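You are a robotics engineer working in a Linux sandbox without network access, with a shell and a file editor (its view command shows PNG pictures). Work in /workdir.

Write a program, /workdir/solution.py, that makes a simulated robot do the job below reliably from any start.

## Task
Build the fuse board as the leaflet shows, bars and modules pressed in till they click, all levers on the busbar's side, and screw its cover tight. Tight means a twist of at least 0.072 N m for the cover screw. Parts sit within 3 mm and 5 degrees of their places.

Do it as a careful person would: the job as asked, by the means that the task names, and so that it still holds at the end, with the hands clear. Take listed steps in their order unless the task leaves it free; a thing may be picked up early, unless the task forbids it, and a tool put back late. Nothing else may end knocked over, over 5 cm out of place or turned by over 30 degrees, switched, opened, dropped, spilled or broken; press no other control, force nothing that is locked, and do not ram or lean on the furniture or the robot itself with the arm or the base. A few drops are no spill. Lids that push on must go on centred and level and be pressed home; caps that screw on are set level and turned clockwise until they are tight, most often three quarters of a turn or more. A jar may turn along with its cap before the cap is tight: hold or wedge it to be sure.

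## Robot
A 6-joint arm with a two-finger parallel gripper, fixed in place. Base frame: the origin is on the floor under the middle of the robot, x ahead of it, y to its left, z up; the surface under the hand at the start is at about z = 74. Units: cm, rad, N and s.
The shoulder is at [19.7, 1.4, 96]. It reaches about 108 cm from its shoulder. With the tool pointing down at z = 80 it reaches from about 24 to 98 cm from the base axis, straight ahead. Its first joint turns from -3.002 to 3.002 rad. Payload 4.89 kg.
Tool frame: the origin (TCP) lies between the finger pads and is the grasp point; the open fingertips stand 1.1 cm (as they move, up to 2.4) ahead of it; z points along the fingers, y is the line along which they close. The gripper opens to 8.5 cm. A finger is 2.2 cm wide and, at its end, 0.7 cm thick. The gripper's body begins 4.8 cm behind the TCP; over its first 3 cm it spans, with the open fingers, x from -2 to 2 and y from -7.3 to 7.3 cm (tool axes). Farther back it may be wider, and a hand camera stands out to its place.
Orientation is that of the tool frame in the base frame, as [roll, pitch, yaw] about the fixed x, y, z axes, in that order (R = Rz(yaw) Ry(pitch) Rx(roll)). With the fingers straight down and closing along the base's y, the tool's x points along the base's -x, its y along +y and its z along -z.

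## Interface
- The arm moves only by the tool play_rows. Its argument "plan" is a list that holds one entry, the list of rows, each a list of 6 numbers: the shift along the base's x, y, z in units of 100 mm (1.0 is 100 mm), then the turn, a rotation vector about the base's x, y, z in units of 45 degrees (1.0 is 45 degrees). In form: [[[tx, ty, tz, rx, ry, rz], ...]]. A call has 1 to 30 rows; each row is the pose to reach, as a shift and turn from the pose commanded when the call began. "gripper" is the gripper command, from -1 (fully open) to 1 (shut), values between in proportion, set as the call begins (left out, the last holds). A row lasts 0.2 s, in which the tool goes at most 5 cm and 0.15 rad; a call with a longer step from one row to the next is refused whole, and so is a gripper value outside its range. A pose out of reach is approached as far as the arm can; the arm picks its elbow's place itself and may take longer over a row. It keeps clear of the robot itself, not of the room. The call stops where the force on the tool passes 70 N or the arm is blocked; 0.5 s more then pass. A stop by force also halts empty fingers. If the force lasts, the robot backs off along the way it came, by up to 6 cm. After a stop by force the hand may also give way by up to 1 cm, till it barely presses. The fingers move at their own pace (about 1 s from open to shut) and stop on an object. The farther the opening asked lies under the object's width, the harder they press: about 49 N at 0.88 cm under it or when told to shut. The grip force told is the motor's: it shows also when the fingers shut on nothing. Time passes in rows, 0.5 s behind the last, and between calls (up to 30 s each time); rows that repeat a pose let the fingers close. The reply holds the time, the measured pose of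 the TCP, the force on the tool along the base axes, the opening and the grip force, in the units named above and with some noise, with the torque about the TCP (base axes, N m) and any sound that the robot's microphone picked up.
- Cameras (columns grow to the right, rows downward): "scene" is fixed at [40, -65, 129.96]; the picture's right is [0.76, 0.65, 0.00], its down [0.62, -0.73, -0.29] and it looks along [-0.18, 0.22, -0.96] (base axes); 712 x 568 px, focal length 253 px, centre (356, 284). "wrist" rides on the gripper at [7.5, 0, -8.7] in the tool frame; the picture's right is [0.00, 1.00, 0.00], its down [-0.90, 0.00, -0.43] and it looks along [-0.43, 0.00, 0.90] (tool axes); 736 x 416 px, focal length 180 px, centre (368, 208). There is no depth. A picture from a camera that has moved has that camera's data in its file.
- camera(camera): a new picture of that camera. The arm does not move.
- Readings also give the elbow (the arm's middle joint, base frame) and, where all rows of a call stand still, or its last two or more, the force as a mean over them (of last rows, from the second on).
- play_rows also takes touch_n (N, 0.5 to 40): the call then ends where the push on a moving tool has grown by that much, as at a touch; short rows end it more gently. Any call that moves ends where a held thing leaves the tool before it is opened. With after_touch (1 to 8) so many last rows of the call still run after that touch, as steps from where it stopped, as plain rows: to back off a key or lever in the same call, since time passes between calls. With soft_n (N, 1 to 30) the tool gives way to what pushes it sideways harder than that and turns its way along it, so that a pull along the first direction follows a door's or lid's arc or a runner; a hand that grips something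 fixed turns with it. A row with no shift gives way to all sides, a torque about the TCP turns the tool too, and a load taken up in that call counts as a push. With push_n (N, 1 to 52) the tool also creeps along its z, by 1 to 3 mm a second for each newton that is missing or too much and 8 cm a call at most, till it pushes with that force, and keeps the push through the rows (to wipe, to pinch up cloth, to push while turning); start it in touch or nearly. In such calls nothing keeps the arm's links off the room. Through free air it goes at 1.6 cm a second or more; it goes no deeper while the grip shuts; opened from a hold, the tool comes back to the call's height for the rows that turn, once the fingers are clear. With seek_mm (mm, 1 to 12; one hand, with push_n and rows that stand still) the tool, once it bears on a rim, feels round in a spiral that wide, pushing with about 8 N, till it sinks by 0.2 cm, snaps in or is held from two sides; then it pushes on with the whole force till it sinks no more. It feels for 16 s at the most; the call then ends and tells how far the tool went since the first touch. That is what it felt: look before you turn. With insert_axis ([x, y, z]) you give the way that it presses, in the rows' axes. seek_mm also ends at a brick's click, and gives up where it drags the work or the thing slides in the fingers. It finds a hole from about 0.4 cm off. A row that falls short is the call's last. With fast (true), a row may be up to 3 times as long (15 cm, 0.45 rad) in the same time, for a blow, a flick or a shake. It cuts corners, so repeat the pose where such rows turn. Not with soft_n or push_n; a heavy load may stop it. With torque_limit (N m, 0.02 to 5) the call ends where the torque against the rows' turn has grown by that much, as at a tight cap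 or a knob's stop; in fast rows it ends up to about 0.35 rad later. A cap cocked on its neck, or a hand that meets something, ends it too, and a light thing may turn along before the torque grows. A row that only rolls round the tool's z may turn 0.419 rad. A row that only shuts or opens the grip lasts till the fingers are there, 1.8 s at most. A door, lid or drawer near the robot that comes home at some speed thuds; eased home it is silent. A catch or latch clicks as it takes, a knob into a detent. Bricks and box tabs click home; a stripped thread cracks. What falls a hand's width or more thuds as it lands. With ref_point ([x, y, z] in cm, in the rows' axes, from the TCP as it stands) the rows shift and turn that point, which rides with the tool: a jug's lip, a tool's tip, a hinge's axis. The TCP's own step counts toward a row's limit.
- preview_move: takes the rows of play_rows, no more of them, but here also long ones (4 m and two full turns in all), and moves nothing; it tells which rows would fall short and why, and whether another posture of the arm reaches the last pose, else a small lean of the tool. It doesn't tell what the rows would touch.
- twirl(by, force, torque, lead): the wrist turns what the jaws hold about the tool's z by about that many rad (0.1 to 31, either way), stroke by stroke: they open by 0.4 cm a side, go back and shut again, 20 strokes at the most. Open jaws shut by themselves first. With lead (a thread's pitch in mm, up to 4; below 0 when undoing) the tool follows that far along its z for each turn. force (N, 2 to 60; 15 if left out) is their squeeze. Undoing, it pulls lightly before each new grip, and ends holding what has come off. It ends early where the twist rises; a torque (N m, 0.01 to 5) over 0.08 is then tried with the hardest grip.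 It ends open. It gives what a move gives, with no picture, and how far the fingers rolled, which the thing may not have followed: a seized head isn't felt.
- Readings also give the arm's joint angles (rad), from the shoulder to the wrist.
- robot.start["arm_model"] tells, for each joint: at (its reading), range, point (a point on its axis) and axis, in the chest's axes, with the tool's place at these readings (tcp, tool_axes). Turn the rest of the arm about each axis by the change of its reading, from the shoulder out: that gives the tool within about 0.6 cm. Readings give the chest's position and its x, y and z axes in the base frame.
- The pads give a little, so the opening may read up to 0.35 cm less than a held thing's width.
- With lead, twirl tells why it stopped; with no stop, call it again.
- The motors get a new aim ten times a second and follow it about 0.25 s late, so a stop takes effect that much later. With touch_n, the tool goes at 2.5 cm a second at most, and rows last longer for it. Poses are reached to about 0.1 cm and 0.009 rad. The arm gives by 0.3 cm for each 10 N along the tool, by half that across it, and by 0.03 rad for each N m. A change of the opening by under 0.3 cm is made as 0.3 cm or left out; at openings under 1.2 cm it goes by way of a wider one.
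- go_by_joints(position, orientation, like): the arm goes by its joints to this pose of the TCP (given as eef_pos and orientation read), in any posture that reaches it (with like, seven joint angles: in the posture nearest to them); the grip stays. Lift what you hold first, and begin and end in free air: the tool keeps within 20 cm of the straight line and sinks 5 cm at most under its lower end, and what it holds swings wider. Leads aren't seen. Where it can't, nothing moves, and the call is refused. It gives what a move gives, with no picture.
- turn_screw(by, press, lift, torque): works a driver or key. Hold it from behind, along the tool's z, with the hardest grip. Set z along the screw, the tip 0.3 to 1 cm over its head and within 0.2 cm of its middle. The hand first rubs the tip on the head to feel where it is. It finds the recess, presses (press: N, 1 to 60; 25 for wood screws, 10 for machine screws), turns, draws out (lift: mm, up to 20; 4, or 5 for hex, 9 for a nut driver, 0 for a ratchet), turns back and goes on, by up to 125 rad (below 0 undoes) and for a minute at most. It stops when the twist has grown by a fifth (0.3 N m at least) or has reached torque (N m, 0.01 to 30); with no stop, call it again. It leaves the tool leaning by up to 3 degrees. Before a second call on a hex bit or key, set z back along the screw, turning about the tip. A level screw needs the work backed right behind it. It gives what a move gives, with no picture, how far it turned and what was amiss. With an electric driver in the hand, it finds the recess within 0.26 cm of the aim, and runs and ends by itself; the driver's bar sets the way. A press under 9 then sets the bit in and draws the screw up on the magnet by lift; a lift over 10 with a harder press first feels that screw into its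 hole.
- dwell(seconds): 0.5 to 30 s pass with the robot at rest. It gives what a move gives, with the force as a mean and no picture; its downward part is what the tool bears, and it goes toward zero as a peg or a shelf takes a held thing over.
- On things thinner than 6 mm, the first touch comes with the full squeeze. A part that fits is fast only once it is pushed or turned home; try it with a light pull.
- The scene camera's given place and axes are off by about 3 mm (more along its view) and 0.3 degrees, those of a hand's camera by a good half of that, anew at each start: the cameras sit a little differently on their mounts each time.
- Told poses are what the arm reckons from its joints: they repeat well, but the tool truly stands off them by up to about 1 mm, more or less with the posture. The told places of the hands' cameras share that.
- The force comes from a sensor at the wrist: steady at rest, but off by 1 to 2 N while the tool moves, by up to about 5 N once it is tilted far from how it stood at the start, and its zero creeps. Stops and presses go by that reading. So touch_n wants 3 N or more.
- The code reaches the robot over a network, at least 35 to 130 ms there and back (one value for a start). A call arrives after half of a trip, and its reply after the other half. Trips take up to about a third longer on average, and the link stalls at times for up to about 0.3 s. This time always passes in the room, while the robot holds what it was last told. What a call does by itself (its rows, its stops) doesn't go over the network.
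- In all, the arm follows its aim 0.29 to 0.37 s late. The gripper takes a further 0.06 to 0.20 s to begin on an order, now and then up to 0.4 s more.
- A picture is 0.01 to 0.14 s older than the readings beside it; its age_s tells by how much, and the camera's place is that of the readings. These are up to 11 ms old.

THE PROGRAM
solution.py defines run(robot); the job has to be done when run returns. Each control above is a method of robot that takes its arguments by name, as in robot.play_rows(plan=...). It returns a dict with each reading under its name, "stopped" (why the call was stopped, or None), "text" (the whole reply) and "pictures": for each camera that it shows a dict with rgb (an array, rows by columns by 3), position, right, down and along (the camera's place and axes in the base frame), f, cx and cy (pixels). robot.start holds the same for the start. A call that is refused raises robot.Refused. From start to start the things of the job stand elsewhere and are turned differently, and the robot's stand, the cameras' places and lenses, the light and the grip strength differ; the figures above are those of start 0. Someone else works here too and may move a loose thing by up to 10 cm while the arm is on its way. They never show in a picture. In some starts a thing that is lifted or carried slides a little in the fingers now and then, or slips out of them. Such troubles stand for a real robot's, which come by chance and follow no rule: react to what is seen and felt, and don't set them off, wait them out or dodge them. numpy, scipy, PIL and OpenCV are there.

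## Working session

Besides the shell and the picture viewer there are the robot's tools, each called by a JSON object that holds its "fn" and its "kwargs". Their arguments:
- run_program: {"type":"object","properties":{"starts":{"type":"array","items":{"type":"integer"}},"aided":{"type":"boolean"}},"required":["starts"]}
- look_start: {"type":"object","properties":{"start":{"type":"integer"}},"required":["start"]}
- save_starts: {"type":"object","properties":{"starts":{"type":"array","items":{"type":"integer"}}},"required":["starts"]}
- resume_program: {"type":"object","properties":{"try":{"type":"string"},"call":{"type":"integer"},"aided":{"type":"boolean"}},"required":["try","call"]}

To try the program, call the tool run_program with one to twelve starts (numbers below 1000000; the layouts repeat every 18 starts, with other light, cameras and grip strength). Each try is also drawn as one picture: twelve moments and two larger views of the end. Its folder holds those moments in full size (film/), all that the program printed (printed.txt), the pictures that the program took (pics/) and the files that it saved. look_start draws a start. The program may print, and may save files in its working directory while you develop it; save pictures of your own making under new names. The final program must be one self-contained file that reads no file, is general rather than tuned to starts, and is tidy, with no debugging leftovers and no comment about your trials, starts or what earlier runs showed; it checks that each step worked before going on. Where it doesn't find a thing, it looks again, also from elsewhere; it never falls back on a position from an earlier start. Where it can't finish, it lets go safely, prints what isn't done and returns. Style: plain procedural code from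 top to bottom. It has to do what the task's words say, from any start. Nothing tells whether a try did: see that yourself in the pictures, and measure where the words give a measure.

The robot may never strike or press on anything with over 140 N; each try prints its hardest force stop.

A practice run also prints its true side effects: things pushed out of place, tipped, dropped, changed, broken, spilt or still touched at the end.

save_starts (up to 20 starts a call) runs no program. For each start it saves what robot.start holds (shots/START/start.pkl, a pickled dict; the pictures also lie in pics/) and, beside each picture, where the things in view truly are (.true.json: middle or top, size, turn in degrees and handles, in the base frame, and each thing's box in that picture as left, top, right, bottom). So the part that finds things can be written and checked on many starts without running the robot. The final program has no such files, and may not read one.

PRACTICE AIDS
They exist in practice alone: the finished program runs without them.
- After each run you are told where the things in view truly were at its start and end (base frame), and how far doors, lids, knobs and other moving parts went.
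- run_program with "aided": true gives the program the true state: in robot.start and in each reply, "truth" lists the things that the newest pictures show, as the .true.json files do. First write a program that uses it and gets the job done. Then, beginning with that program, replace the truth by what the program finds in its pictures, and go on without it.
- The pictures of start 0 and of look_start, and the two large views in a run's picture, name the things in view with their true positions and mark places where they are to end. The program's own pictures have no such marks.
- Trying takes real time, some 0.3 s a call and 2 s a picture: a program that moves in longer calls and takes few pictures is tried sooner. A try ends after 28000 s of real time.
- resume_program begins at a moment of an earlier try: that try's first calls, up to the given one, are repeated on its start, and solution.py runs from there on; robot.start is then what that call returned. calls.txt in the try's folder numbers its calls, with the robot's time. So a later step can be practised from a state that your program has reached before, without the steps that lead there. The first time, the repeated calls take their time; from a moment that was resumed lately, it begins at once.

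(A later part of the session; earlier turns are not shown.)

{"fn": "run_program", "kwargs": {"starts": [90,91,92,93,94,95,96,97,98,99,100,101], "aided": true}}

```text
start 90: the program ran to its end; ended at 765 s after 345 calls; force stops 0; side effects: none; picture: runs/042_start90/film.png
truly, at the start (base frame, cm): fuse board case middle [63.1, -48.6, 77.7], turned 126.0 degrees; cable entry middle [54.0, -28.2, 75.7], turned -23.0 degrees; cable entry middle [68.0, -10.4, 75.7], turned 38.0 degrees; fuse board cover middle [85.8, -29.3, 75.3], turned -132.0 degrees; earth bar middle [20.3, -69.7, 74.6], turned 73.0 degrees; neutral bar middle [14.8, -64.8, 74.6], turned 39.0 degrees; busbar middle [45.0, -35.2, 75.3], turned -138.0 degrees; main switch middle [32.8, -51.8, 75.8], turned 105.0 degrees; earth leakage switch middle [32.7, -86.7, 75.8], turned -102.0 degrees; orange lever breaker middle [30.7, -67.8, 77.9], turned -133.0 degrees; orange lever breaker middle [43.0, -59.6, 77.9], turned -122.0 degrees; blue lever breaker middle [52.2, -62.1, 77.9], turned -132.0 degrees; blue lever breaker middle [44.4, -71.5, 77.9], turned -148.0 degrees; green lever breaker middle [48.7, -84.2, 77.9], turned -166.0 degrees; green lever breaker middle [37.9, -63.2, 77.9], turned -145.0 degrees; blanking module middle [65.5, -23.0, 74.9], turned 29.0 degrees
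truly, at the end (base frame, cm): fuse board case middle [63.1, -48.6, 77.7], turned 126.0 degrees; cable entry middle [53.0, -57.8, 74.7], turned -35.0 degrees; cable entry middle [58.7, -59.1, 79.7], turned -54.0 degrees; fuse board cover middle [85.8, -29.3, 75.3], turned -132.0 degrees; earth bar middle [61.1, -57.0, 78.5], turned -54.0 degrees; neutral bar middle [54.5, -47.9, 78.5], turned 126.0 degrees; busbar middle [69.1, -46.0, 78.8], turned -53.0 degrees; main switch middle [59.7, -41.1, 80.5], turned 132.0 degrees; earth leakage switch middle [32.7, -86.7, 75.8], turned -102.0 degrees; orange lever breaker middle [30.7, -67.8, 77.9], turned -133.0 degrees; orange lever breaker middle [43.0, -59.6, 77.9], turned -122.0 degrees; blue lever breaker middle [52.2, -62.2, 77.9], turned -131.0 degrees; blue lever breaker middle [44.4, -71.5, 77.9], turned -148.0 degrees; green lever breaker middle [48.7, -84.2, 77.9], turned -166.0 degrees; green lever breaker middle [37.9, -63.2, 77.9], turned -145.0 degrees; cover screw middle [58.9, -21.0, 74.3], turned 44.0 degrees

start 91: the program ran to its end; ended at 1556 s after 768 calls; force stops 0; side effects: none; picture: runs/042_start91/film.png
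truly, at the start (base frame, cm): fuse board case middle [58.8, -36.4, 77.7], turned 145.0 degrees; cable entry middle [35.0, -38.8, 75.7], turned -136.0 degrees; cable entry middle [55.2, -12.2, 75.7], turned -150.0 degrees; fuse board cover middle [87.3, -13.1, 75.3], turned -135.0 degrees; earth bar middle [31.3, -51.2, 74.6], turned -152.0 degrees; neutral bar middle [39.8, -80.8, 74.6], turned -142.0 degrees; busbar middle [35.7, -26.0, 74.6], turned -124.0 degrees; main switch middle [38.8, -45.7, 77.9], turned -145.0 degrees; earth leakage switch middle [53.7, -72.1, 75.8], turned 77.0 degrees; orange lever breaker middle [29.3, -62.2, 77.9], turned -119.0 degrees; orange lever breaker middle [48.0, -54.1, 77.9], turned -135.0 degrees; blue lever breaker middle [40.4, -57.2, 77.9], turned -134.0 degrees; blue lever breaker middle [26.7, -68.4, 77.9], turned -147.0 degrees; green lever breaker middle [40.2, -63.5, 77.9], turned -121.0 degrees; green lever breaker middle [28.5, -41.7, 77.9], turned -132.0 degrees; blanking module middle [64.7, -10.7, 74.9], turned -136.0 degrees
truly, at the end (base frame, cm): fuse board case middle [58.8, -36.5, 77.7], turned 145.0 degrees; cable entry middle [48.3, -41.0, 79.7], turned -35.0 degrees; cable entry middle [53.9, -49.8, 75.7], turned 129.0 degrees; fuse board cover middle [87.3, -13.1, 75.3], turned -135.0 degrees; earth bar middle [59.6, -45.1, 78.5], turned -36.0 degrees; neutral bar middle [52.0, -35.8, 76.2], turned -36.0 degrees; busbar middle [64.0, -32.3, 78.5], turned -36.0 degrees; main switch middle [52.3, -31.7, 80.6], turned 144.0 degrees; earth leakage switch middle [60.5, -36.0, 79.1], turned -125.0 degrees; orange lever breaker middle [29.3, -62.2, 77.9], turned -119.0 degrees; orange lever breaker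 middle [48.0, -54.1, 77.9], turned -135.0 degrees; blue lever breaker middle [40.4, -57.2, 77.9], turned -134.0 degrees; blue lever breaker middle [26.7, -68.4, 77.9], turned -147.0 degrees; green lever breaker middle [40.2, -63.5, 77.9], turned -121.0 degrees; green lever breaker middle [28.5, -41.7, 77.9], turned -132.0 degrees; fuse board leaflet middle [82.1, -58.1, 87.3], turned -133.0 degrees
Trouble: the cable entry slipped out of the fingers.
Trouble: the main switch did not go into its place.
Trouble: the main switch did not go into its place.

start 92: the program ran to its end; ended at 1225 s after 562 calls; force stops 0; side effects: none; picture: runs/042_start92/film.png
truly, at the start (base frame, cm): fuse board case middle [63.9, -38.5, 77.7], turned -133.0 degrees; cable entry middle [34.4, -46.6, 75.7], turned 12.0 degrees; cable entry middle [51.2, -20.2, 75.7], turned 1.0 degrees; fuse board cover middle [96.1, -17.1, 75.3], turned 54.0 degrees; earth bar middle [17.1, -58.2, 74.6], turned 129.0 degrees; neutral bar middle [30.1, -58.3, 74.6], turned -112.0 degrees; busbar middle [51.2, -27.1, 75.3], turned -130.0 degrees; main switch middle [46.1, -52.7, 75.8], turned 174.0 degrees; earth leakage switch middle [56.2, -74.1, 75.8], turned 39.0 degrees; orange lever breaker middle [25.5, -63.8, 77.9], turned -139.0 degrees; orange lever breaker middle [54.6, -60.5, 77.9], turned -102.0 degrees; blue lever breaker middle [38.3, -54.4, 77.9], turned -137.0 degrees; blue lever breaker middle [37.7, -75.3, 77.9], turned -103.0 degrees; green lever breaker middle [44.1, -65.6, 77.9], turned -137.0 degrees; green lever breaker middle [40.1, -68.3, 77.9], turned -131.0 degrees; blanking module middle [63.8, -16.1, 74.9], turned -166.0 degrees
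truly, at the end (base frame, cm): fuse board case middle [63.8, -38.5, 77.7], turned -133.0 degrees; cable entry middle [75.2, -40.9, 79.7], turned 47.0 degrees; cable entry middle [64.7, -39.4, 78.7], turned -130.0 degrees; fuse board cover middle [96.1, -17.1, 75.3], turned 54.0 degrees; earth bar middle [28.1, -58.9, 74.6], turned 154.0 degrees; neutral bar middle [64.9, -47.1, 78.5], turned -133.0 degrees; busbar middle [60.4, -32.8, 78.5], turned -133.0 degrees; main switch middle [58.3, -44.4, 80.4], turned -132.0 degrees; earth leakage switch middle [60.8, -41.8, 80.4], turned -132.0 degrees; orange lever breaker middle [71.3, -38.3, 78.5], turned 137.0 degrees; orange lever breaker middle [54.6, -60.5, 77.9], turned -102.0 degrees; blue lever breaker middle [38.3, -54.4, 77.9], turned -137.0 degrees; blue lever breaker middle [37.7, -75.3, 77.9], turned -103.0 degrees; green lever breaker middle [44.1, -65.6, 77.9], turned -137.0 degrees; green lever breaker middle [40.1, -68.3, 77.9], turned -131.0 degrees; blanking module middle [63.8, -16.1, 74.9], turned -166.0 degrees
Trouble: the main switch slipped out of the fingers.
Trouble: the main switch slipped out of the fingers.

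start 93: the program crashed; ended at 1539 s after 702 calls; force stops 0; side effects: none; picture: runs/042_start93/film.png
truly, at the start (base frame, cm): fuse board case middle [68.4, -45.2, 77.7], turned -137.0 degrees; cable entry middle [73.1, -14.1, 75.7], turned -10.0 degrees; cable entry middle [66.3, -22.5, 75.7], turned 52.0 degrees; fuse board cover middle [98.5, -24.0, 75.3], turned -125.0 degrees; earth bar middle [34.4, -57.6, 74.6], turned 28.0 degrees; neutral bar middle [20.4, -73.9, 74.6], turned 75.0 degrees; busbar middle [45.5, -45.6, 74.6], turned -132.0 degrees; main switch middle [47.7, -55.1, 75.8], turned -127.0 degrees; earth leakage switch middle [33.7, -85.2, 75.8], turned -61.0 degrees; orange lever breaker middle [28.7, -66.5, 77.9], turned -133.0 degrees; orange lever breaker middle [71.5, -68.5, 77.9], turned -123.0 degrees; blue lever breaker middle [47.8, -74.2, 77.9], turned -155.0 degrees; blue lever breaker middle [38.8, -75.7, 77.9], turned -145.0 degrees; green lever breaker middle [65.2, -82.9, 77.9], turned -144.0 degrees; green lever breaker middle [39.0, -67.1, 77.9], turned -154.0 degrees; blanking module middle [84.0, -54.8, 74.9], turned 10.0 degrees
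truly, at the end (base frame, cm): fuse board case middle [68.4, -45.2, 77.7], turned -137.0 degrees; cable entry middle [73.1, -14.1, 75.7], turned -10.0 degrees; cable entry middle [70.7, -56.5, 79.7], turned -137.0 degrees; fuse board cover middle [98.5, -24.0, 75.3], turned -125.0 degrees; earth bar middle [78.2, -47.5, 76.8], turned 43.0 degrees; neutral bar middle [68.8, -53.8, 78.5], turned 43.0 degrees; busbar middle [48.0, -47.4, 75.3], turned -132.0 degrees; main switch middle [47.7, -55.2, 75.8], turned -128.0 degrees; earth leakage switch middle [56.0, -67.0, 75.8], turned -14.0 degrees; orange lever breaker middle [28.7, -66.5, 77.9], turned -133.0 degrees; orange lever breaker middle [71.5, -68.5, 77.9], turned -123.0 degrees; blue lever breaker middle [31.9, -82.0, 77.9], turned -105.0 degrees; blue lever breaker middle [39.0, -58.2, 77.9], turned -135.0 degrees; green lever breaker middle [65.2, -82.9, 77.9], turned -144.0 degrees; green lever breaker middle [39.0, -67.1, 77.9], turned -154.0 degrees; blanking module middle [84.0, -54.8, 74.9], turned 10.0 degrees
Trouble: the fingers missed the cable entry.
Trouble: the cable entry could not be turned the right way.
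Trouble: the cable entry was not found.
Traceback (most recent call last):
  File "solution.py", line 1718, in run
    elif k not in skip: persist(install,step)
                        ~~~~~~~^^^^^^^^^^^^^^
  File "solution.py", line 1673, in persist
    return _persist(job2,*d)
  File "solution.py", line 1572, in persist
    job(*details)
    ~~~^^^^^^^^^^
  File "solution.py", line 1671, in job2
    if n[0]>3 or time.time()-LOG.t0>9000: raise SystemError('gave up (debug)')
                                          ^^^^^^^^^^^^^^^^^^^^^^^^^^^^^^^^^^^^
SystemError: gave up (debug)

start 94: the program ran to its end; ended at 1232 s after 559 calls; force stops 0; side effects: none; picture: runs/042_start94/film.png
truly, at the start (base frame, cm): fuse board case middle [65.3, -38.3, 77.7], turned -134.0 degrees; cable entry middle [45.1, -35.2, 75.7], turned -117.0 degrees; cable entry middle [52.2, -23.3, 75.7], turned 178.0 degrees; fuse board cover middle [91.8, -19.6, 75.3], turned -138.0 degrees; earth bar middle [19.9, -64.3, 74.6], turned 5.0 degrees; neutral bar middle [55.7, -77.4, 74.6], turned -55.0 degrees; busbar middle [33.8, -48.7, 74.6], turned -159.0 degrees; main switch middle [52.5, -53.6, 77.9], turned 52.0 degrees; earth leakage switch middle [58.4, -67.5, 75.8], turned -57.0 degrees; orange lever breaker middle [29.8, -67.5, 77.9], turned -132.0 degrees; orange lever breaker middle [48.0, -58.6, 77.9], turned -134.0 degrees; blue lever breaker middle [41.2, -58.2, 77.9], turned -132.0 degrees; blue lever breaker middle [36.8, -76.9, 77.9], turned -101.0 degrees; green lever breaker middle [45.3, -67.8, 77.9], turned -140.0 degrees; green lever breaker middle [34.3, -63.4, 77.9], turned -131.0 degrees; blanking module middle [58.2, -17.7,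 74.9], turned -130.0 degrees
truly, at the end (base frame, cm): fuse board case middle [65.4, -38.3, 77.7], turned -134.0 degrees; cable entry middle [76.6, -40.9, 79.7], turned 46.0 degrees; cable entry middle [68.4, -49.4, 79.7], turned 46.0 degrees; fuse board cover middle [91.8, -19.6, 75.3], turned -138.0 degrees; earth bar middle [74.0, -38.8, 78.5], turned 46.0 degrees; neutral bar middle [61.6, -35.2, 76.8], turned -134.0 degrees; busbar middle [62.0, -32.5, 78.5], turned 46.0 degrees; main switch middle [59.7, -44.1, 80.4], turned -134.0 degrees; earth leakage switch middle [62.2, -41.5, 80.4], turned -134.0 degrees; orange lever breaker middle [65.0, -40.2, 80.5], turned -134.0 degrees; orange lever breaker middle [70.4, -33.0, 80.4], turned -132.0 degrees; blue lever breaker middle [41.2, -58.2, 77.9], turned -132.0 degrees; blue lever breaker middle [36.8, -76.9, 77.9], turned -101.0 degrees; green lever breaker middle [45.3, -67.8, 77.9], turned -140.0 degrees; green lever breaker middle [34.3, -63.4, 77.9], turned -131.0 degrees; blanking module middle [58.2, -17.7, 74.9], turned -130.0 degrees

start 95: the program crashed; ended at 413 s after 149 calls; force stops 0; side effects: none; picture: runs/042_start95/film.png
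truly, at the start (base frame, cm): fuse board case middle [49.4, -51.2, 77.7], turned -135.0 degrees; cable entry middle [29.2, -62.4, 75.7], turned 167.0 degrees; cable entry middle [78.5, -8.6, 75.7], turned 147.0 degrees; fuse board cover middle [84.2, -29.0, 75.3], turned 36.0 degrees; earth bar middle [36.4, -81.3, 74.6], turned -38.0 degrees; neutral bar middle [24.4, -56.7, 74.6], turned 86.0 degrees; busbar middle [38.0, -40.8, 74.6], turned -144.0 degrees; main switch middle [8.5, -79.9, 75.8], turned 14.0 degrees; earth leakage switch middle [17.6, -91.2, 75.8], turned 177.0 degrees; orange lever breaker middle [18.4, -78.3, 77.9], turned -124.0 degrees; orange lever breaker middle [42.9, -73.1, 77.9], turned -163.0 degrees; blue lever breaker middle [26.2, -67.7, 77.9], turned -135.0 degrees; blue lever breaker middle [30.8, -96.2, 77.9], turned -111.0 degrees; green lever breaker middle [35.0, -90.9, 77.9], turned -111.0 degrees; green lever breaker middle [14.9, -65.5, 77.9], turned -123.0 degrees; blanking module middle [54.1, -25.5, 74.9], turned 33.0 degrees
truly, at the end (base frame, cm): fuse board case middle [49.4, -51.2, 77.7], turned -135.0 degrees; cable entry middle [29.2, -62.4, 75.7], turned 167.0 degrees; cable entry middle [78.5, -8.6, 75.7], turned 147.0 degrees; fuse board cover middle [80.7, -35.8, 75.3], turned 37.0 degrees; earth bar middle [36.4, -81.3, 74.6], turned -38.0 degrees; neutral bar middle [24.4, -56.7, 74.6], turned 86.0 degrees; busbar middle [38.3, -40.8, 74.6], turned -143.0 degrees; main switch middle [8.5, -79.9, 75.8], turned 14.0 degrees; earth leakage switch middle [17.6, -91.2, 75.8], turned 177.0 degrees; orange lever breaker middle [18.4, -78.3, 77.9], turned -124.0 degrees; orange lever breaker middle [42.9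, -73.1, 77.9], turned -163.0 degrees; blue lever breaker middle [26.2, -67.7, 77.9], turned -135.0 degrees; blue lever breaker middle [30.8, -96.2, 77.9], turned -111.0 degrees; green lever breaker middle [35.0, -90.9, 77.9], turned -111.0 degrees; green lever breaker middle [14.9, -65.5, 77.9], turned -123.0 degrees; blanking module middle [54.1, -25.5, 74.9], turned 33.0 degrees
Trouble: the busbar did not come down on the bench.
Trouble: the busbar did not come down on the bench.
Trouble: the busbar did not come down on the bench.
Traceback (most recent call last):
  File "solution.py", line 1718, in run
    elif k not in skip: persist(install,step)
                        ~~~~~~~^^^^^^^^^^^^^^
  File "solution.py", line 1673, in persist
    return _persist(job2,*d)
  File "solution.py", line 1572, in persist
    job(*details)
    ~~~^^^^^^^^^^
  File "solution.py", line 1671, in job2
    if n[0]>3 or time.time()-LOG.t0>9000: raise SystemError('gave up (debug)')
                                          ^^^^^^^^^^^^^^^^^^^^^^^^^^^^^^^^^^^^
SystemError: gave up (debug)

start 96: the program crashed; ended at 2304 s after 1098 calls; force stops 0; side effects: none; picture: runs/042_start96/film.png
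truly, at the start (base frame, cm): fuse board case middle [55.9, -52.0, 77.7], turned -141.0 degrees; cable entry middle [50.9, -30.0, 75.7], turned 73.0 degrees; cable entry middle [60.7, -28.5, 75.7], turned 101.0 degrees; fuse board cover middle [88.1, -27.5, 75.3], turned 157.0 degrees; earth bar middle [29.2, -51.8, 74.6], turned -15.0 degrees; neutral bar middle [16.6, -67.0, 74.6], turned 179.0 degrees; busbar middle [40.4, -42.2, 74.6], turned -118.0 degrees; main switch middle [34.4, -60.5, 77.9], turned -133.0 degrees; earth leakage switch middle [17.3, -86.0, 75.8], turned 4.0 degrees; orange lever breaker middle [20.7, -58.5, 77.9], turned -162.0 degrees; orange lever breaker middle [47.3, -70.3, 77.9], turned -131.0 degrees; blue lever breaker middle [29.7, -65.2, 77.9], turned -126.0 degrees; blue lever breaker middle [40.9, -79.0, 77.9], turned -136.0 degrees; green lever breaker middle [39.5, -88.7, 77.9], turned -140.0 degrees; green lever breaker middle [27.6, -78.6, 77.9], turned -126.0 degrees; blanking module middle [55.3, -19.7, 74.9], turned 117.0 degrees
truly, at the end (base frame, cm): fuse board case middle [56.0, -52.0, 77.7], turned -141.0 degrees; cable entry middle [57.5, -63.5, 79.7], turned 39.0 degrees; cable entry middle [66.9, -56.0, 79.7], turned 39.0 degrees; fuse board cover middle [88.1, -27.5, 75.3], turned 157.0 degrees; earth bar middle [26.9, -54.8, 74.6], turned 9.0 degrees; neutral bar middle [55.7, -60.7, 78.5], turned -141.0 degrees; busbar middle [53.4, -45.9, 78.5], turned -141.0 degrees; main switch middle [49.6, -57.1, 80.4], turned -141.0 degrees; earth leakage switch middle [52.4, -54.8, 80.4], turned -141.0 degrees; orange lever breaker middle [54.6, -53.2, 80.4], turned -141.0 degrees; orange lever breaker middle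 [56.0, -52.0, 80.4], turned -141.0 degrees; blue lever breaker middle [57.4, -50.9, 80.4], turned -141.0 degrees; blue lever breaker middle [54.7, -86.0, 74.9], turned -83.0 degrees; green lever breaker middle [65.0, -27.0, 77.9], turned -180.0 degrees; green lever breaker middle [30.0, -68.0, 77.9], turned -45.0 degrees; blanking module middle [55.3, -19.7, 74.9], turned 117.0 degrees
Trouble: the busbar slipped out of the fingers.
Trouble: the neutral bar did not go into its place.
Trouble: the orange lever breaker did not go into its place.
Trouble: the blue lever breaker slipped out of the fingers.
Trouble: the blue lever breaker could not be turned the right way.
Trouble: the blue lever breaker could not be turned the right way.
Traceback (most recent call last):
  File "solution.py", line 1718, in run
    elif k not in skip: persist(install,step)
                        ~~~~~~~^^^^^^^^^^^^^^
  File "solution.py", line 1673, in persist
    return _persist(job2,*d)
  File "solution.py", line 1572, in persist
    job(*details)
    ~~~^^^^^^^^^^
  File "solution.py", line 1671, in job2
    if n[0]>3 or time.time()-LOG.t0>9000: raise SystemError('gave up (debug)')
                                          ^^^^^^^^^^^^^^^^^^^^^^^^^^^^^^^^^^^^
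SystemError: gave up (debug)

start 97: the program ran to its end; ended at 1399 s after 663 calls; force stops 0; side effects: none; picture: runs/042_start97/film.png
truly, at the start (base frame, cm): fuse board case middle [57.8, -34.9, 77.7], turned -143.0 degrees; cable entry middle [63.7, -8.5, 75.7], turned -113.0 degrees; cable entry middle [50.7, -13.2, 75.7], turned 140.0 degrees; fuse board cover middle [89.2, -7.9, 75.3], turned 38.0 degrees; earth bar middle [27.3, -44.6, 74.6], turned -48.0 degrees; neutral bar middle [13.1, -54.6, 74.6], turned -170.0 degrees; busbar middle [40.2, -24.6, 74.6], turned 50.0 degrees; main switch middle [32.5, -39.8, 77.9], turned -148.0 degrees; earth leakage switch middle [23.8, -71.1, 75.8], turned 88.0 degrees; orange lever breaker middle [27.4, -57.4, 77.9], turned -133.0 degrees; orange lever breaker middle [42.0, -47.5, 77.9], turned -117.0 degrees; blue lever breaker middle [37.3, -49.9, 77.9], turned -127.0 degrees; blue lever breaker middle [49.5, -67.6, 77.9], turned -148.0 degrees; green lever breaker middle [34.8, -67.6, 77.9], turned -103.0 degrees; green lever breaker middle [36.0, -59.4, 77.9], turned -145.0 degrees; blanking module middle [56.5, -5.5, 74.9], turned -2.0 degrees
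truly, at the end (base frame, cm): fuse board case middle [57.8, -34.9, 77.7], turned -143.0 degrees; cable entry middle [63.7, -8.5, 75.7], turned -113.0 degrees; cable entry middle [50.7, -13.2, 75.7], turned 140.0 degrees; fuse board cover middle [58.0, -35.4, 84.2], turned -144.0 degrees; main switch middle [51.3, -39.8, 80.4], turned -143.0 degrees; earth leakage switch middle [54.2, -37.6, 80.4], turned -143.0 degrees; orange lever breaker middle [57.8, -34.9, 80.4], turned -143.0 degrees; orange lever breaker middle [56.3, -36.0, 80.4], turned -143.0 degrees; blue lever breaker middle [59.2, -33.8, 80.4], turned -143.0 degrees; blue lever breaker middle [60.6, -32.7, 80.4], turned -143.0 degrees; green lever breaker middle [63.5, -30.6, 80.4], turned -143.0 degrees; green lever breaker middle [62.1, -31.6, 80.4], turned -143.0 degrees; blanking module middle [64.3, -26.1, 80.8], turned -160.0 degrees; fuse board leaflet middle [83.1, -50.7, 87.3], turned -130.0 degrees

start 98: the program ran to its end; ended at 1592 s after 752 calls; force stops 0; side effects: none; picture: runs/042_start98/film.png
truly, at the start (base frame, cm): fuse board case middle [57.7, -45.4, 77.7], turned -138.0 degrees; cable entry middle [65.3, -19.1, 75.7], turned -123.0 degrees; cable entry middle [69.1, -9.2, 75.7], turned -122.0 degrees; fuse board cover middle [95.1, -20.3, 75.3], turned 125.0 degrees; earth bar middle [21.2, -56.7, 74.6], turned -76.0 degrees; neutral bar middle [36.5, -39.9, 74.6], turned 137.0 degrees; busbar middle [46.7, -34.0, 75.3], turned -124.0 degrees; main switch middle [29.5, -49.5, 75.8], turned -110.0 degrees; earth leakage switch middle [19.7, -71.0, 75.8], turned -130.0 degrees; orange lever breaker middle [28.0, -67.4, 77.9], turned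 -153.0 degrees; orange lever breaker middle [42.3, -57.2, 77.9], turned -132.0 degrees; blue lever breaker middle [41.5, -66.1, 77.9], turned -135.0 degrees; blue lever breaker middle [43.2, -83.7, 77.9], turned -131.0 degrees; green lever breaker middle [41.9, -74.5, 77.9], turned -157.0 degrees; green lever breaker middle [30.8, -63.1, 77.9], turned -135.0 degrees; blanking module middle [81.5, -32.2, 74.9], turned -31.0 degrees
truly, at the end (base frame, cm): fuse board case middle [57.6, -45.5, 77.7], turned -138.0 degrees; cable entry middle [59.8, -56.7, 79.7], turned 42.0 degrees; cable entry middle [68.6, -48.8, 79.7], turned -138.0 degrees; fuse board cover middle [95.1, -20.3, 75.3], turned 125.0 degrees; earth bar middle [66.2, -46.6, 78.5], turned 42.0 degrees; neutral bar middle [57.9, -54.1, 78.5], turned -138.0 degrees; busbar middle [54.7, -39.5, 78.5], turned -138.0 degrees; main switch middle [51.6, -50.9, 80.4], turned -138.0 degrees; earth leakage switch middle [54.3, -48.5, 80.4], turned -138.0 degrees; orange lever breaker middle [57.6, -45.5, 80.4], turned -138.0 degrees; orange lever breaker middle [56.3, -46.7, 80.4], turned -138.0 degrees; blue lever breaker middle [59.0, -44.3, 80.4], turned -138.0 degrees; blue lever breaker middle [60.3, -43.1, 80.4], turned -138.0 degrees; green lever breaker middle [72.6, -31.1, 74.9], turned 120.0 degrees; green lever breaker middle [61.6, -41.9, 80.4], turned -138.0 degrees; blanking module middle [57.6, -35.0, 81.5], turned -48.0 degrees
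Trouble: the neutral bar is no longer where it was seen.

start 99: the program ran to its end; ended at 1239 s after 580 calls; force stops 0; side effects: none; picture: runs/042_start99/film.png
truly, at the start (base frame, cm): fuse board case middle [63.3, -44.6, 77.7], turned -138.0 degrees; cable entry middle [60.2, -26.4, 75.7], turned -112.0 degrees; cable entry middle [52.8, -23.8, 75.7], turned 43.0 degrees; fuse board cover middle [85.0, -21.8, 75.3], turned -129.0 degrees; earth bar middle [28.8, -47.6, 74.6], turned -24.0 degrees; neutral bar middle [40.1, -93.4, 74.6], turned 98.0 degrees; busbar middle [42.0, -38.0, 74.6], turned 86.0 degrees; main switch middle [14.9, -68.1, 75.8], turned 15.0 degrees; earth leakage switch middle [20.0, -55.0, 75.8], turned 124.0 degrees; orange lever breaker middle [29.3, -65.6, 77.9], turned -135.0 degrees; orange lever breaker middle [50.4, -61.0, 77.9], turned -139.0 degrees; blue lever breaker middle [35.3, -57.3, 77.9], turned -120.0 degrees; blue lever breaker middle [28.2, -70.9, 77.9], turned -129.0 degrees; green lever breaker middle [38.6, -73.1, 77.9], turned -114.0 degrees; green lever breaker middle [32.4, -61.8, 77.9], turned -137.0 degrees; blanking module middle [62.9, -7.2, 74.9], turned 98.0 degrees
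truly, at the end (base frame, cm): fuse board case middle [63.3, -44.7, 77.7], turned -138.0 degrees; cable entry middle [60.2, -26.4, 75.7], turned -112.0 degrees; cable entry middle [52.8, -23.8, 75.7], turned 43.0 degrees; fuse board cover middle [63.4, -44.6, 81.9], turned -138.0 degrees; earth bar middle [28.8, -47.6, 74.6], turned -24.0 degrees; neutral bar middle [40.1, -93.4, 74.6], turned 98.0 degrees; busbar middle [42.0, -38.0, 74.6], turned 86.0 degrees; main switch middle [57.4, -50.1, 80.4], turned -138.0 degrees; earth leakage switch middle [60.0, -47.7, 80.4], turned -138.0 degrees; orange lever breaker middle [62.0, -45.9, 80.4], turned -138.0 degrees; orange lever breaker middle [63.3, -44.7, 80.4], turned -138.0 degrees; blue lever breaker middle [64.7, -43.4, 80.4], turned -137.0 degrees; blue lever breaker middle [66.0, -42.2, 80.4], turned -137.0 degrees; green lever breaker middle [68.7, -39.8, 80.4], turned -138.0 degrees; green lever breaker middle [67.3, -41.0, 80.4], turned -138.0 degrees; blanking module middle [70.0, -38.6, 80.0], turned -138.0 degrees

start 100: the program crashed; ended at 1410 s after 695 calls; force stops 0; side effects: none; picture: runs/042_start100/film.png
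truly, at the start (base frame, cm): fuse board case middle [60.8, -51.4, 77.7], turned -135.0 degrees; cable entry middle [47.9, -38.5, 75.7], turned 27.0 degrees; cable entry middle [62.3, -21.9, 75.7], turned -119.0 degrees; fuse board cover middle [88.6, -28.8, 75.3], turned -149.0 degrees; earth bar middle [32.5, -57.8, 74.6], turned -44.0 degrees; neutral bar middle [17.4, -80.5, 74.6], turned 101.0 degrees; busbar middle [40.0, -37.0, 74.6], turned 46.0 degrees; main switch middle [41.9, -62.4, 77.9], turned -147.0 degrees; earth leakage switch middle [49.4, -84.5, 75.8], turned 163.0 degrees; orange lever breaker middle [27.3, -75.7, 77.9], turned -143.0 degrees; orange lever breaker middle [49.7, -70.5, 77.9], turned -125.0 degrees; blue lever breaker middle [38.0, -66.8, 77.9], turned -140.0 degrees; blue lever breaker middle [27.5, -82.0, 77.9], turned -137.0 degrees; green lever breaker middle [42.1, -86.4, 77.9], turned -130.0 degrees; green lever breaker middle [28.2, -68.9, 77.9], turned -111.0 degrees; blanking module middle [56.4, -30.9, 74.9], turned -118.0 degrees
truly, at the end (base frame, cm): fuse board case middle [60.8, -51.4, 77.7], turned -135.0 degrees; cable entry middle [47.9, -38.5, 75.7], turned 27.0 degrees; cable entry middle [62.3, -21.9, 75.7], turned -119.0 degrees; fuse board cover middle [88.6, -28.8, 75.3], turned -149.0 degrees; earth bar middle [32.5, -57.8, 74.6], turned -44.0 degrees; neutral bar middle [17.4, -80.5, 74.6], turned 101.0 degrees; busbar middle [40.0, -37.0, 74.6], turned 46.0 degrees; main switch middle [55.0, -57.1, 80.4], turned -135.0 degrees; earth leakage switch middle [57.6, -54.6, 80.4], turned -135.0 degrees; orange lever breaker middle [59.5, -52.7, 80.4], turned -135.0 degrees; orange lever breaker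 middle [60.8, -51.4, 80.4], turned -135.0 degrees; blue lever breaker middle [47.7, -63.7, 75.7], turned 45.0 degrees; blue lever breaker middle [62.0, -50.2, 80.4], turned -135.0 degrees; green lever breaker middle [42.1, -86.4, 77.9], turned -130.0 degrees; green lever breaker middle [28.2, -68.9, 77.9], turned -111.0 degrees; blanking module middle [56.4, -30.9, 74.9], turned -118.0 degrees
Trouble: the earth leakage switch slipped out of the fingers.
Trouble: the blue lever breaker slipped out of the fingers.
Trouble: the blue lever breaker slipped out of the fingers.
Trouble: the blue lever breaker was not found.
Trouble: the blue lever breaker was not found.
Trouble: the blue lever breaker was not found.
Traceback (most recent call last):
  File "solution.py", line 1718, in run
    elif k not in skip: persist(install,step)
                        ~~~~~~~^^^^^^^^^^^^^^
  File "solution.py", line 1673, in persist
    return _persist(job2,*d)
  File "solution.py", line 1572, in persist
    job(*details)
    ~~~^^^^^^^^^^
  File "solution.py", line 1671, in job2
    if n[0]>3 or time.time()-LOG.t0>9000: raise SystemError('gave up (debug)')
                                          ^^^^^^^^^^^^^^^^^^^^^^^^^^^^^^^^^^^^
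SystemError: gave up (debug)

start 101: the program ran to its end; ended at 1098 s after 518 calls; force stops 0; side effects: none; picture: runs/042_start101/film.png
truly, at the start (base frame, cm): fuse board case middle [63.4, -35.5, 77.7], turned -135.0 degrees; cable entry middle [44.9, -30.2, 75.7], turned 119.0 degrees; cable entry middle [94.0, 8.0, 75.7], turned -126.0 degrees; fuse board cover middle [93.4, -17.3, 75.3], turned -143.0 degrees; earth bar middle [40.4, -38.5, 74.6], turned 127.0 degrees; neutral bar middle [33.9, -82.2, 74.6], turned 63.0 degrees; busbar middle [48.4, -49.5, 74.6], turned -63.0 degrees; main switch middle [23.6, -55.5, 75.8], turned -49.0 degrees; earth leakage switch middle [66.8, -57.2, 75.8], turned 117.0 degrees; orange lever breaker middle [34.1, -63.8, 77.9], turned -139.0 degrees; orange lever breaker middle [48.2, -61.2, 77.9], turned -107.0 degrees; blue lever breaker middle [37.6, -50.8, 77.9], turned -118.0 degrees; blue lever breaker middle [41.7, -73.9, 77.9], turned -136.0 degrees; green lever breaker middle [45.1, -68.8, 77.9], turned -157.0 degrees; green lever breaker middle [37.0, -57.9, 77.9], turned -137.0 degrees; blanking module middle [59.8, -15.9, 74.9], turned -124.0 degrees
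truly, at the end (base frame, cm): fuse board case middle [63.4, -35.5, 77.7], turned -135.0 degrees; cable entry middle [44.9, -30.2, 75.7], turned 119.0 degrees; fuse board cover middle [63.6, -35.2, 83.1], turned -135.0 degrees; earth bar middle [40.4, -38.5, 74.6], turned 127.0 degrees; neutral bar middle [33.9, -82.2, 74.6], turned 63.0 degrees; busbar middle [48.4, -49.5, 74.6], turned -63.0 degrees; main switch middle [57.6, -41.2, 80.4], turned -135.0 degrees; earth leakage switch middle [60.2, -38.6, 80.4], turned -135.0 degrees; orange lever breaker middle [62.1, -36.7, 80.4], turned -135.0 degrees; orange lever breaker middle [63.4, -35.5, 80.4], turned -135.0 degrees; blue lever breaker middle [64.7, -34.2, 80.4], turned -135.0 degrees; blue lever breaker middle [65.9, -32.9, 80.4], turned -135.0 degrees; green lever breaker middle [68.5, -30.4, 80.4], turned -135.0 degrees; green lever breaker middle [67.2, -31.7, 80.4], turned -135.0 degrees; blanking module middle [69.8, -29.1, 80.0], turned 45.0 degrees; fuse board leaflet middle [86.5, -61.2, 87.3], turned -134.0 degrees
Trouble: the fingers missed the blanking module.
Trouble: the blanking module is no longer where it was seen.
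```

```bash
cd /workdir; grep -h DROP runs/042_*/log.txt | cut -c1-100; grep -h "pick .* w " runs/042_*/log.txt | awk '{print $(NF-2), $NF}' | sort -n | awk '{k=int($1*2+0.5)/2; a[k]=a[k]" "int($2)} END{for(k in a) print k, substr(a[k],1,120)}' | sort -n; ./lg 042_start95 45 90 170
```

```text
 519  DROP cover high [-0.3 -0.1  9.1] 5
  85  DROP busbar high [-1.4 -6.3  4.8] 2
 246  DROP cable entry high [-1.6 13.7  0.7] 90
 346  DROP main switch high [ 8.1 -1.5  6.5] 11
 174  DROP neutral bar high [6.2 3.1 2.2] 90
 356  DROP cable entry low [-3.8 13.8  1.7] 0
 769  DROP earth leakage switch high [-1.1 -1.4  5.1] 89
 263  DROP cable entry any [-1.3  1.3  4.7] 0
 563  DROP orange lever breaker high [-5.2  5.5  4.5] 110
 241  DROP earth bar high [-5.4  8.5  2.8] 180
 210  DROP neutral bar any [ 0.4 -4.4  2.9] 33
 515  DROP orange lever breaker low [1.6 1.1 6.5] 9
 560  DROP orange lever breaker any [-7.3 -0.1  6.4] 0
 618  DROP blanking module high [-10.4  -3.1   6.8] 42
 664  DROP cover high [ 0.3  0.6 10.2] 10
 660  DROP green lever breaker high [-5.3  0.   6.4] 0
 753  DROP blanking module any [-7.  -7.8  7.5] 66
 509  DROP screw high None None
 581  DROP screw any None None
1  65 66 66 45 46 57 58 46 47 54 54 57 59 59 61 61 61 61 24 25 18 18 27 28 32 19
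1.5  26 18 20 24 24 26 27 27 28 28 28 28 35
2  26 29 29 29 27 27 27 27 28
2.5  20 21 33 33 27 29 29 38 23 24 27 17 17 17 17 18 22
4.5  31 31 32 35 35 36 36 37 37 37 37 38 40 41 41 42 27 32 33 33 33 33 33 19 20 23 23 24 25 26 28 28 28 28 28 29 29 29 29 29
7  25 35 50
8  17 17 17 17 20 20 21 21 21 23 23 23 26 26
 45 confirm screw True view 19 [ 58.73 -31.6 74.42] yaw -31.2 up [-0.99 0. 0.17] 
 47 confirm screw False view 20 [ 59.96 -16.9 74.42] yaw 50.7 up [-0.99 0. 0.17] 
 49 confirm screw False view 21 [ 59.96 -16.9 74.42] yaw 50.7 up [-0.99 0. 0.17] 
 52 confirm screw False view 22 [ 59.96 -16.9 74.42] yaw 50.7 up [-0.99 0. 0.17] 
 55 confirm screw False view 23 [ 59.96 -16.9 74.42] yaw 50.7 up [-0.99 0. 0.17] 
 57 confirm screw False view 24 [ 59.96 -16.9 74.42] yaw 50.7 up [-0.99 0. 0.17] 
 57 survey DONE t 173 real 374 cpu 61
 57 plan 5 {4: 'high', 9: 'high', 10: 'any'}
 60 confirm busbar True view 25 [ 38.83 -41.86 74.6 ] yaw -144.1 up [0. 1. 0.] err [ 0.07 -0. 0. ] tyaw -144.0 tilt 90
 60 plan busbar last False w 2.6 back [0.26 0.97 0. ] open 3.5/4.2 to [ 67.09 -40.91 74.6 ] yaw 135.0 up [0. 1. 0.] q [-0.7 0.7 1.8 2.8 1.6 0. ]
 63 refit busbar True 0.95 view 26 moved [-0.02 0.02] 0.0 err [0.05 0.02 0. ] tyaw -144.0 tilt 90
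 70 pick busbar w 2.6 grip 18.3
 72 grip [0.64, 0.71] view 27 changed [ 0. 0. -0.] 0.0 err [-0.04 -0. 0.02] tyaw 135.0 tilt 90
 74 touch 0.26 over aim; z 3.81 F [-0.1 -0.4 0.2]
 74 put TROUBLE the busbar did not come down on the bench
 74 install TROUBLE the busbar did not come down on the bench
 77 grip [0.74, 0.77] view 28 changed [-0.03 -0. 0. ] 0.0 err [ 0.06 0.02 -0.05] tyaw -144.0 tilt 90
 80 touch 0.6 over aim; z 2.74 F [0.6 0.1 0.7]
 86 recover done
 88 confirm case True view 29 [ 49.45 -51.21 74. ] yaw -134.7 up [0. 0. 1.] err [ 0.05 -0.01 0. ] tyaw -135.0 tilt 0
 90 confirm busbar True view 30 [ 39.34 -41.59 74.6 ] yaw -143.6 up [0. 1. 0.] err [0.47 0.36 0. ] tyaw -144.0 tilt 90
 90 plan busbar last False w 2.6 back [0.26 0.97 0. ] open 3.5/4.2 to [ 67.09 -40.91 74.6 ] yaw 135.0 up [0. 1. 0.] q [-0.7 0.7 1.8 2.8 1.6 0. ]
```

```bash
cd /workdir; ./lg 042_start93 340 560 150 | grep -v "refit\|neighbours\|grip \[" | cut -c1-175 | head -50
```

```text
 340 confirm cable entry True view 103 [ 29.19 -95.42 74.69] yaw -44.7 up [0. 1. 0.] err [-42.7 -40.13 -5.01] tyaw -137.0 tilt 0
 340 plan cable entry last False w 4.6 back [ 0. 0.71 -0.71] open 6.2/6.2 to [ 16.54 -73.14 74.69] yaw 60.0 up [0. 1. 0.] q [-1.8 0.9 1.7 2.8 0.8 1.9]
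 353 pick TROUBLE the fingers missed the cable entry
 353 install TROUBLE the fingers missed the cable entry
 354 recover done
 356 confirm case True view 105 [ 68.45 -45.02 74. ] yaw -137.1 up [0. 0. 1.] err [0.05 0.18 0. ] tyaw -137.0 tilt 0
 358 confirm cable entry False view 106 [ 28.94 -95.14 74.69] yaw -44.6 up [0. 1. 0.] err [-42.95 -39.85 -5.01] tyaw -137.0 tilt 0
 366 confirm cable entry False view 109 [ 28.94 -95.14 74.69] yaw -44.6 up [0. 1. 0.] err [-42.95 -39.85 -5.01] tyaw -137.0 tilt 0
 369 confirm cable entry False view 110 [ 28.94 -95.14 74.69] yaw -44.6 up [0. 1. 0.] err [-42.95 -39.85 -5.01] tyaw -137.0 tilt 0
 371 confirm cable entry False view 111 [ 28.94 -95.14 74.69] yaw -44.6 up [0. 1. 0.] err [-42.95 -39.85 -5.01] tyaw -137.0 tilt 0
 373 confirm cable entry False view 112 [ 28.94 -95.14 74.69] yaw -44.6 up [0. 1. 0.] err [-42.95 -39.85 -5.01] tyaw -137.0 tilt 0
 388 confirm cable entry False view 120 [ 28.94 -95.14 74.69] yaw -44.6 up [0. 1. 0.] err [-42.95 -39.85 -5.01] tyaw -137.0 tilt 0
 390 confirm cable entry False view 121 [ 28.94 -95.14 74.69] yaw -44.6 up [0. 1. 0.] err [-42.95 -39.85 -5.01] tyaw -137.0 tilt 0
 392 confirm cable entry False view 122 [ 28.94 -95.14 74.69] yaw -44.6 up [0. 1. 0.] err [-42.95 -39.85 -5.01] tyaw -137.0 tilt 0
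 394 confirm cable entry False view 123 [ 28.94 -95.14 74.69] yaw -44.6 up [0. 1. 0.] err [-42.95 -39.85 -5.01] tyaw -137.0 tilt 0
 429 confirm cable entry False view 141 [ 28.94 -95.14 74.69] yaw -44.6 up [0. 1. 0.] err [-42.95 -39.85 -5.01] tyaw -137.0 tilt 0
 431 confirm cable entry True view 142 [ 37.04 -103.16 74.69] yaw -45.4 up [0. 1. 0.] err [-34.87 -47.85 -5.01] tyaw -137.0 tilt 0
 431 plan cable entry None
 431 plan cable entry None
 431 plan cable entry None
 431 plan cable entry None
 431 plan cable entry None
 431 plan cable entry None
 431 plan cable entry None
 433 confirm earth leakage switch True view 143 [ 31.92 -81.69 75.78] yaw 118.6 up [1. 0. 0.] err [ 0.07 0.11 -0.02] tyaw -61.0 tilt 90
 433 plan earth leakage switch last True w 4.68 back [ 1. -0. 0.] open 6.3/6.3 to [ 52.27 -65.99 75.78] yaw 165.0 up [1. 0. 0.] q [-1.1 1. 1.1 2.1 1.6
 444 pick earth leakage switch w 4.67 grip 27.3
 450 touch 0.64 over aim; z 3.07 F [ 0.5 -1.1 -1.2]
 457 confirm earth leakage switch True view 146 [ 52.26 -65.94 75.78] yaw 165.7 up [1. 0. 0.] err [ 0.02 0.1 -0.02] tyaw -14.0 tilt 90
 459 confirm cable entry True view 147 [ 36.96 -106.29 74.69] yaw -134.2 up [0. 1. 0.] err [-34.96 -48.6 -5.01] tyaw -137.0 tilt 0
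 459 plan cable entry None
 459 plan cable entry None
 459 plan cable entry None
 459 plan cable entry None
 459 plan cable entry None
 459 plan cable entry None
 459 plan cable entry None
 461 confirm blue lever breaker True view 148 [ 38.83 -75.56 74. ] yaw -144.8 up [0. 0. 1.] err [ 0.03 0.14 -0.03] tyaw -145.0 tilt 0
 461 plan blue lever breaker last True w 1.76 back [ 0. -0. 1.] open 3.4/3.4 to [ 39.01 -57.99 74. ] yaw -135.0 up [0. 0. 1.] q [-1.3 0.6 1.6 2.3 1.6 
 473 pick blue lever breaker w 1.77 grip 27.8
 478 touch 0.6 over aim; z 6.09 F [ 0.7 -0.6 0.3]
 485 confirm blue lever breaker True view 151 [ 38.97 -58.05 74. ] yaw -134.9 up [0. 0. 1.] err [-0.03 0.15 -0.03] tyaw -135.0 tilt 0
 487 confirm cable entry True view 152 [ 36.22 -102.9 74. ] yaw 135.2 up [0. 0. 1.] err [-34.48 -46.4 -4. ] tyaw -137.0 tilt 0
 487 plan cable entry None
 487 plan cable entry None
 487 plan cable entry None
 487 plan cable entry None
 487 plan cable entry None
 487 plan cable entry None
 487 plan cable entry None
```

```bash
cd /workdir; grep -n "TROUBLE\|left the\|DONE" runs/042_start96/log.txt | cut -c1-130 | head -40
```

```text
31:  55  survey DONE  t 159 real 386 cpu 61
39:  68         . [ 41.47 -41.89  89.23] F [-2.4  1.4  1. ] w 2.21 stopped in row 5: the held thing left the tool; the commanded p
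40:  68    put TROUBLE the busbar slipped out of the fingers
41:  68  install TROUBLE the busbar slipped out of the fingers
70: 132  install DONE busbar t 337 real 507 cpu 80
129: 289    seat TROUBLE the neutral bar did not go into its place
130: 289  install TROUBLE the neutral bar did not go into its place
150: 341  install DONE neutral bar t 720 real 778 cpu 87
159: 365       . [ 28.86 -52.59  88.6 ] F [ 0.2 -1.5 -0.1] w 1.98 stopped in row 5: the held thing left the tool; the commanded po
160: 365  put TROUBLE the earth bar slipped out of the fingers
177: 402  install DONE cable entry t 848 real 855 cpu 94
189: 433  install DONE cable entry t 913 real 896 cpu 95
203: 471  install DONE main switch t 980 real 945 cpu 96
226: 533  install DONE earth leakage switch t 1108 real 1027 cpu 98
240: 566  install DONE orange lever breaker t 1170 real 1071 cpu 99
257: 607    seat TROUBLE the orange lever breaker did not go into its place
258: 607  install TROUBLE the orange lever breaker did not go into its place
278: 656  install DONE orange lever breaker t 1333 real 1199 cpu 101
292: 689  install DONE blue lever breaker t 1393 real 1242 cpu 102
299: 704       . [ 41.34 -78.71  93.24] F [ 0.  -0.9  1.1] w 4.0 stopped in row 4: the held thing left the tool; the commanded pos
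300: 704  install TROUBLE the blue lever breaker slipped out of the fingers
447: 902  install TROUBLE the blue lever breaker could not be turned the right way
591:1098  install TROUBLE the blue lever breaker could not be turned the right way
```

```bash
cd /workdir; grep -n "find cable\|TROUBLE\|failed" runs/042_start93/log.txt | head -14 | cut -c1-150; ./lg 042_start96 160 290 130 | grep -v "neighbours" | awk 'NR<=14 || NR%6==0' | cut -c1-150;  ./lg 042_start96 570 660 130 | grep "tap\|press\|grip\|refit" | cut -c1-130; ./lg 042_start96 704 790 170 | grep -v "plan .* None\|refit\|neigh\|grip" | cut -c1-190 | head -14
```

```text
17:  34    find cable entry [(0.39, [66.3, -22.4]), (0.12, [33.4, -99.4])]
20:  38      find cable entry [(0.15, [32.9, -99.4])]
22:  38    find cable entry [(0.12, [33.4, -99.4]), (0.12, [21.0, -87.0]), (0.1, [34.1, -103.2]), (0.09, [41.8, -39.4])]
23:  40      find cable entry [(0.12, [32.6, -101.6])]
25:  43      find cable entry [(0.09, [20.6, -88.1])]
27:  45      find cable entry [(0.18, [37.6, -106.9])]
29:  47      find cable entry [(0.14, [41.6, -39.3])]
54:  91  put TROUBLE the busbar slipped out of the fingers
55:  91  drop failed the busbar slipped out of the fingers
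110: 243      find cable entry [(0.77, [66.4, -22.3])]
122: 286    find cable entry [(0.1, [41.9, -39.2]), (0.09, [56.6, -24.3]), (0.08, [49.0, -32.0]), (0.08, [33.4, -98.9])]
123: 288      find cable entry [(0.1, [42.9, -37.6])]
125: 290      find cable entry [(0.11, [58.8, -21.9])]
127: 292      find cable entry [(0.1, [49.0, -31.7])]
 160 refit neutral bar True 0.51 view 42 moved [-0. 0.02] 1.0 err [ 0.2 -0.01 0. ] tyaw 90.0 tilt 90
 167 pick neutral bar w 8.0 grip 23.4
 170 grip [0.7, 0.5] view 43 changed [ 0.04 0.04 -0. ] 0.0 err [-0.02 0. 0.24] tyaw 15.0 tilt 0
 173 touch 0.86 over aim; z 2.1 F [0. 1.3 0.7]
 180 confirm neutral bar True view 44 [ 70.59 -24.19 74. ] yaw 16.3 up [0. 0. 1.] err [2.59 0.71 0.02] tyaw 15.0 tilt 0
 180 plan neutral bar last True w 0.9 back [0. 0. 1.] open 2.5/2.5 to [ 55.9 -60.68 77.25] yaw -140.8 up [0. 0. 1.] q [-1.1 0.9 1.
 183 refit neutral bar True 0.33 view 45 moved [ 0.01 -0.04] 2.0 err [2.6 0.67 0.02] tyaw 15.0 tilt 0
 190 pick neutral bar w 0.9 grip 61.7
 192 grip [0.41, 0.42] view 46 changed [-0.04 -0.02 -0. ] 0.0 err [-2.11 -1.65 -0.01] tyaw -141.0 tilt 0
 192 refit case True 0.61 view 46 moved [-0.11 -0.01] 0.0 err [ 0.05 -0.04 0. ] tyaw -141.0 tilt 0
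 196 tap 0.47 at [5.6 7.04 3.72] F [ 0.4 -1.5 -0.3]
 199 tap 0.47 at [5.64 6.58 3.72] F [ 0.4 -1.3 -0.2]
 202 tap 0.45 at [5.59 6.42 3.7 ] F [ 0.6 -1.3 0.4]
 205 tap 0.47 at [5.59 6.67 3.72] F [ 0.4 -1.1 -0.2]
 289 install TROUBLE the neutral bar did not go into its place
 571 refit orange lever breaker True 0.83 view 81 moved [ 0.08 -0.05] 0.0 err [ 0.07 -0.02 -0.03] tyaw -131.0 tilt 0
 578 pick orange lever breaker w 4.48 grip 30.3
 580 grip [0.65, 0.56] view 82 changed [-0.03 0.13 -0. ] 0.0 err [ 0.06 -0.11 0.02] tyaw -141.0 tilt 0
 580 refit case True 0.61 view 82 moved [ 0.02 -0. ] 0.0 err [ 0.05 -0.07 0. ] tyaw -141.0 tilt 0
 584 tap 0.53 at [0.04 0.49 3.03] F [-0.5 -1.3 1.7]
 587 tap 0.66 at [0.04 0.04 3.16] F [ 0. -1.1 1.6]
 590 tap 0.66 at [ 0.04 -0.04 3.16] F [ 0.7 -1.2 2.3]
 593 tap 0.64 at [0.05 0.04 3.14] F [-0.7 -0.7 1.9]
 596 tap 0.67 at [ 0.06 -0.07 3.17] F [ 0.9 -1.8 2.2]
 599 tap 0.65 at [0.06 0.02 3.15] F [-0.2 -0.5 1.5]
 610 grip [0.36, 0.77] view 83 changed [-0. -0. 0.51] 0.4 err [ 0.08 -0.04 0.01] tyaw -130.0 tilt 1
 627 refit orange lever breaker True 0.84 view 86 moved [ 0.09 -0.07] 0.1 err [ 0.16 -0.06 -0.03] tyaw -130.0 tilt 0
 634 pick orange lever breaker w 4.48 grip 29.3
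 636 grip [0.61, 0.66] view 87 changed [ 0.03 0.15 -0. ] 0.0 err [ 0.13 -0.02 -0.05] tyaw -141.0 tilt 0
 636 refit case True 0.62 view 87 moved [ 0.04 -0.08] 0.1 err [ 0.05 -0.08 0. ] tyaw -141.0 tilt 0
 640 tap 0.50 at [0.04 0.52 3. ] F [ 0.4 -1.4 1.1]
 643 tap 0.15 at [0.03 0.01 2.65] F [ 1.1 -1.5 1.7]
 652 press True z 9.72
 704 . [ 41.34 -78.71 93.24] F [ 0. -0.9 1.1] w 4.0 stopped in row 4: the held thing left the tool; the commanded pose is now the measured one []
 704 install TROUBLE the blue lever breaker slipped out of the fingers
 712 confirm blue lever breaker True view 95 [ 55.03 -89.9 74.88] yaw 93.2 up [-1. 0. 0.] err [ 0.11 -0.03 -0.02] tyaw -83.0 tilt 90
 712 recover done
 714 confirm case True view 96 [ 56.01 -52.02 74. ] yaw -140.7 up [0. 0. 1.] err [ 0.01 -0.02 0. ] tyaw -141.0 tilt 0
 716 confirm blue lever breaker True view 97 [ 55.01 -89.91 74.88] yaw 93.1 up [-1. 0. 0.] err [ 0.09 -0.04 -0.02] tyaw -83.0 tilt 90
 719 confirm green lever breaker True view 98 [ 39.54 -88.73 74. ] yaw -139.2 up [0. 0. 1.] err [ 0.04 -0.03 -0.03] tyaw -140.0 tilt 0
 719 plan green lever breaker last True w 1.76 back [ 0. -0.26 0.97] open 3.4/3.4 to [ 65.01 -26.98 74. ] yaw 180.0 up [0. 0. 1.] q [-0.5 0.6 1.8 2.5 1.8 1. ]
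 735 touch 0.62 over aim; z 6.05 F [ 0.4 -1. 2.1]
 742 confirm green lever breaker True view 101 [ 65.01 -26.96 74. ] yaw -179.5 up [0. 0. 1.] err [ 0.01 0.04 -0.03] tyaw -180.0 tilt 0
 745 confirm blue lever breaker True view 102 [ 55.02 -89.87 74.88] yaw 93.3 up [-1. 0. 0.] err [ 0.1 -0. -0.02] tyaw -83.0 tilt 90
 747 confirm green lever breaker True view 103 [ 27.67 -78.57 74. ] yaw -125.9 up [0. 0. 1.] err [ 0.07 0.03 -0.03] tyaw -126.0 tilt 0
 747 plan green lever breaker last True w 4.44 back [-0.26 0. 0.97] open 6.0/6.0 to [ 30.01 -67.98 74. ] yaw -135.0 up [0. 0. 1.] q [-1.3 0.7 1.5 2.4 1.8 1. ]
 762 touch 0.63 over aim; z 7.32 F [-1.1 -0.5 2.6]
```

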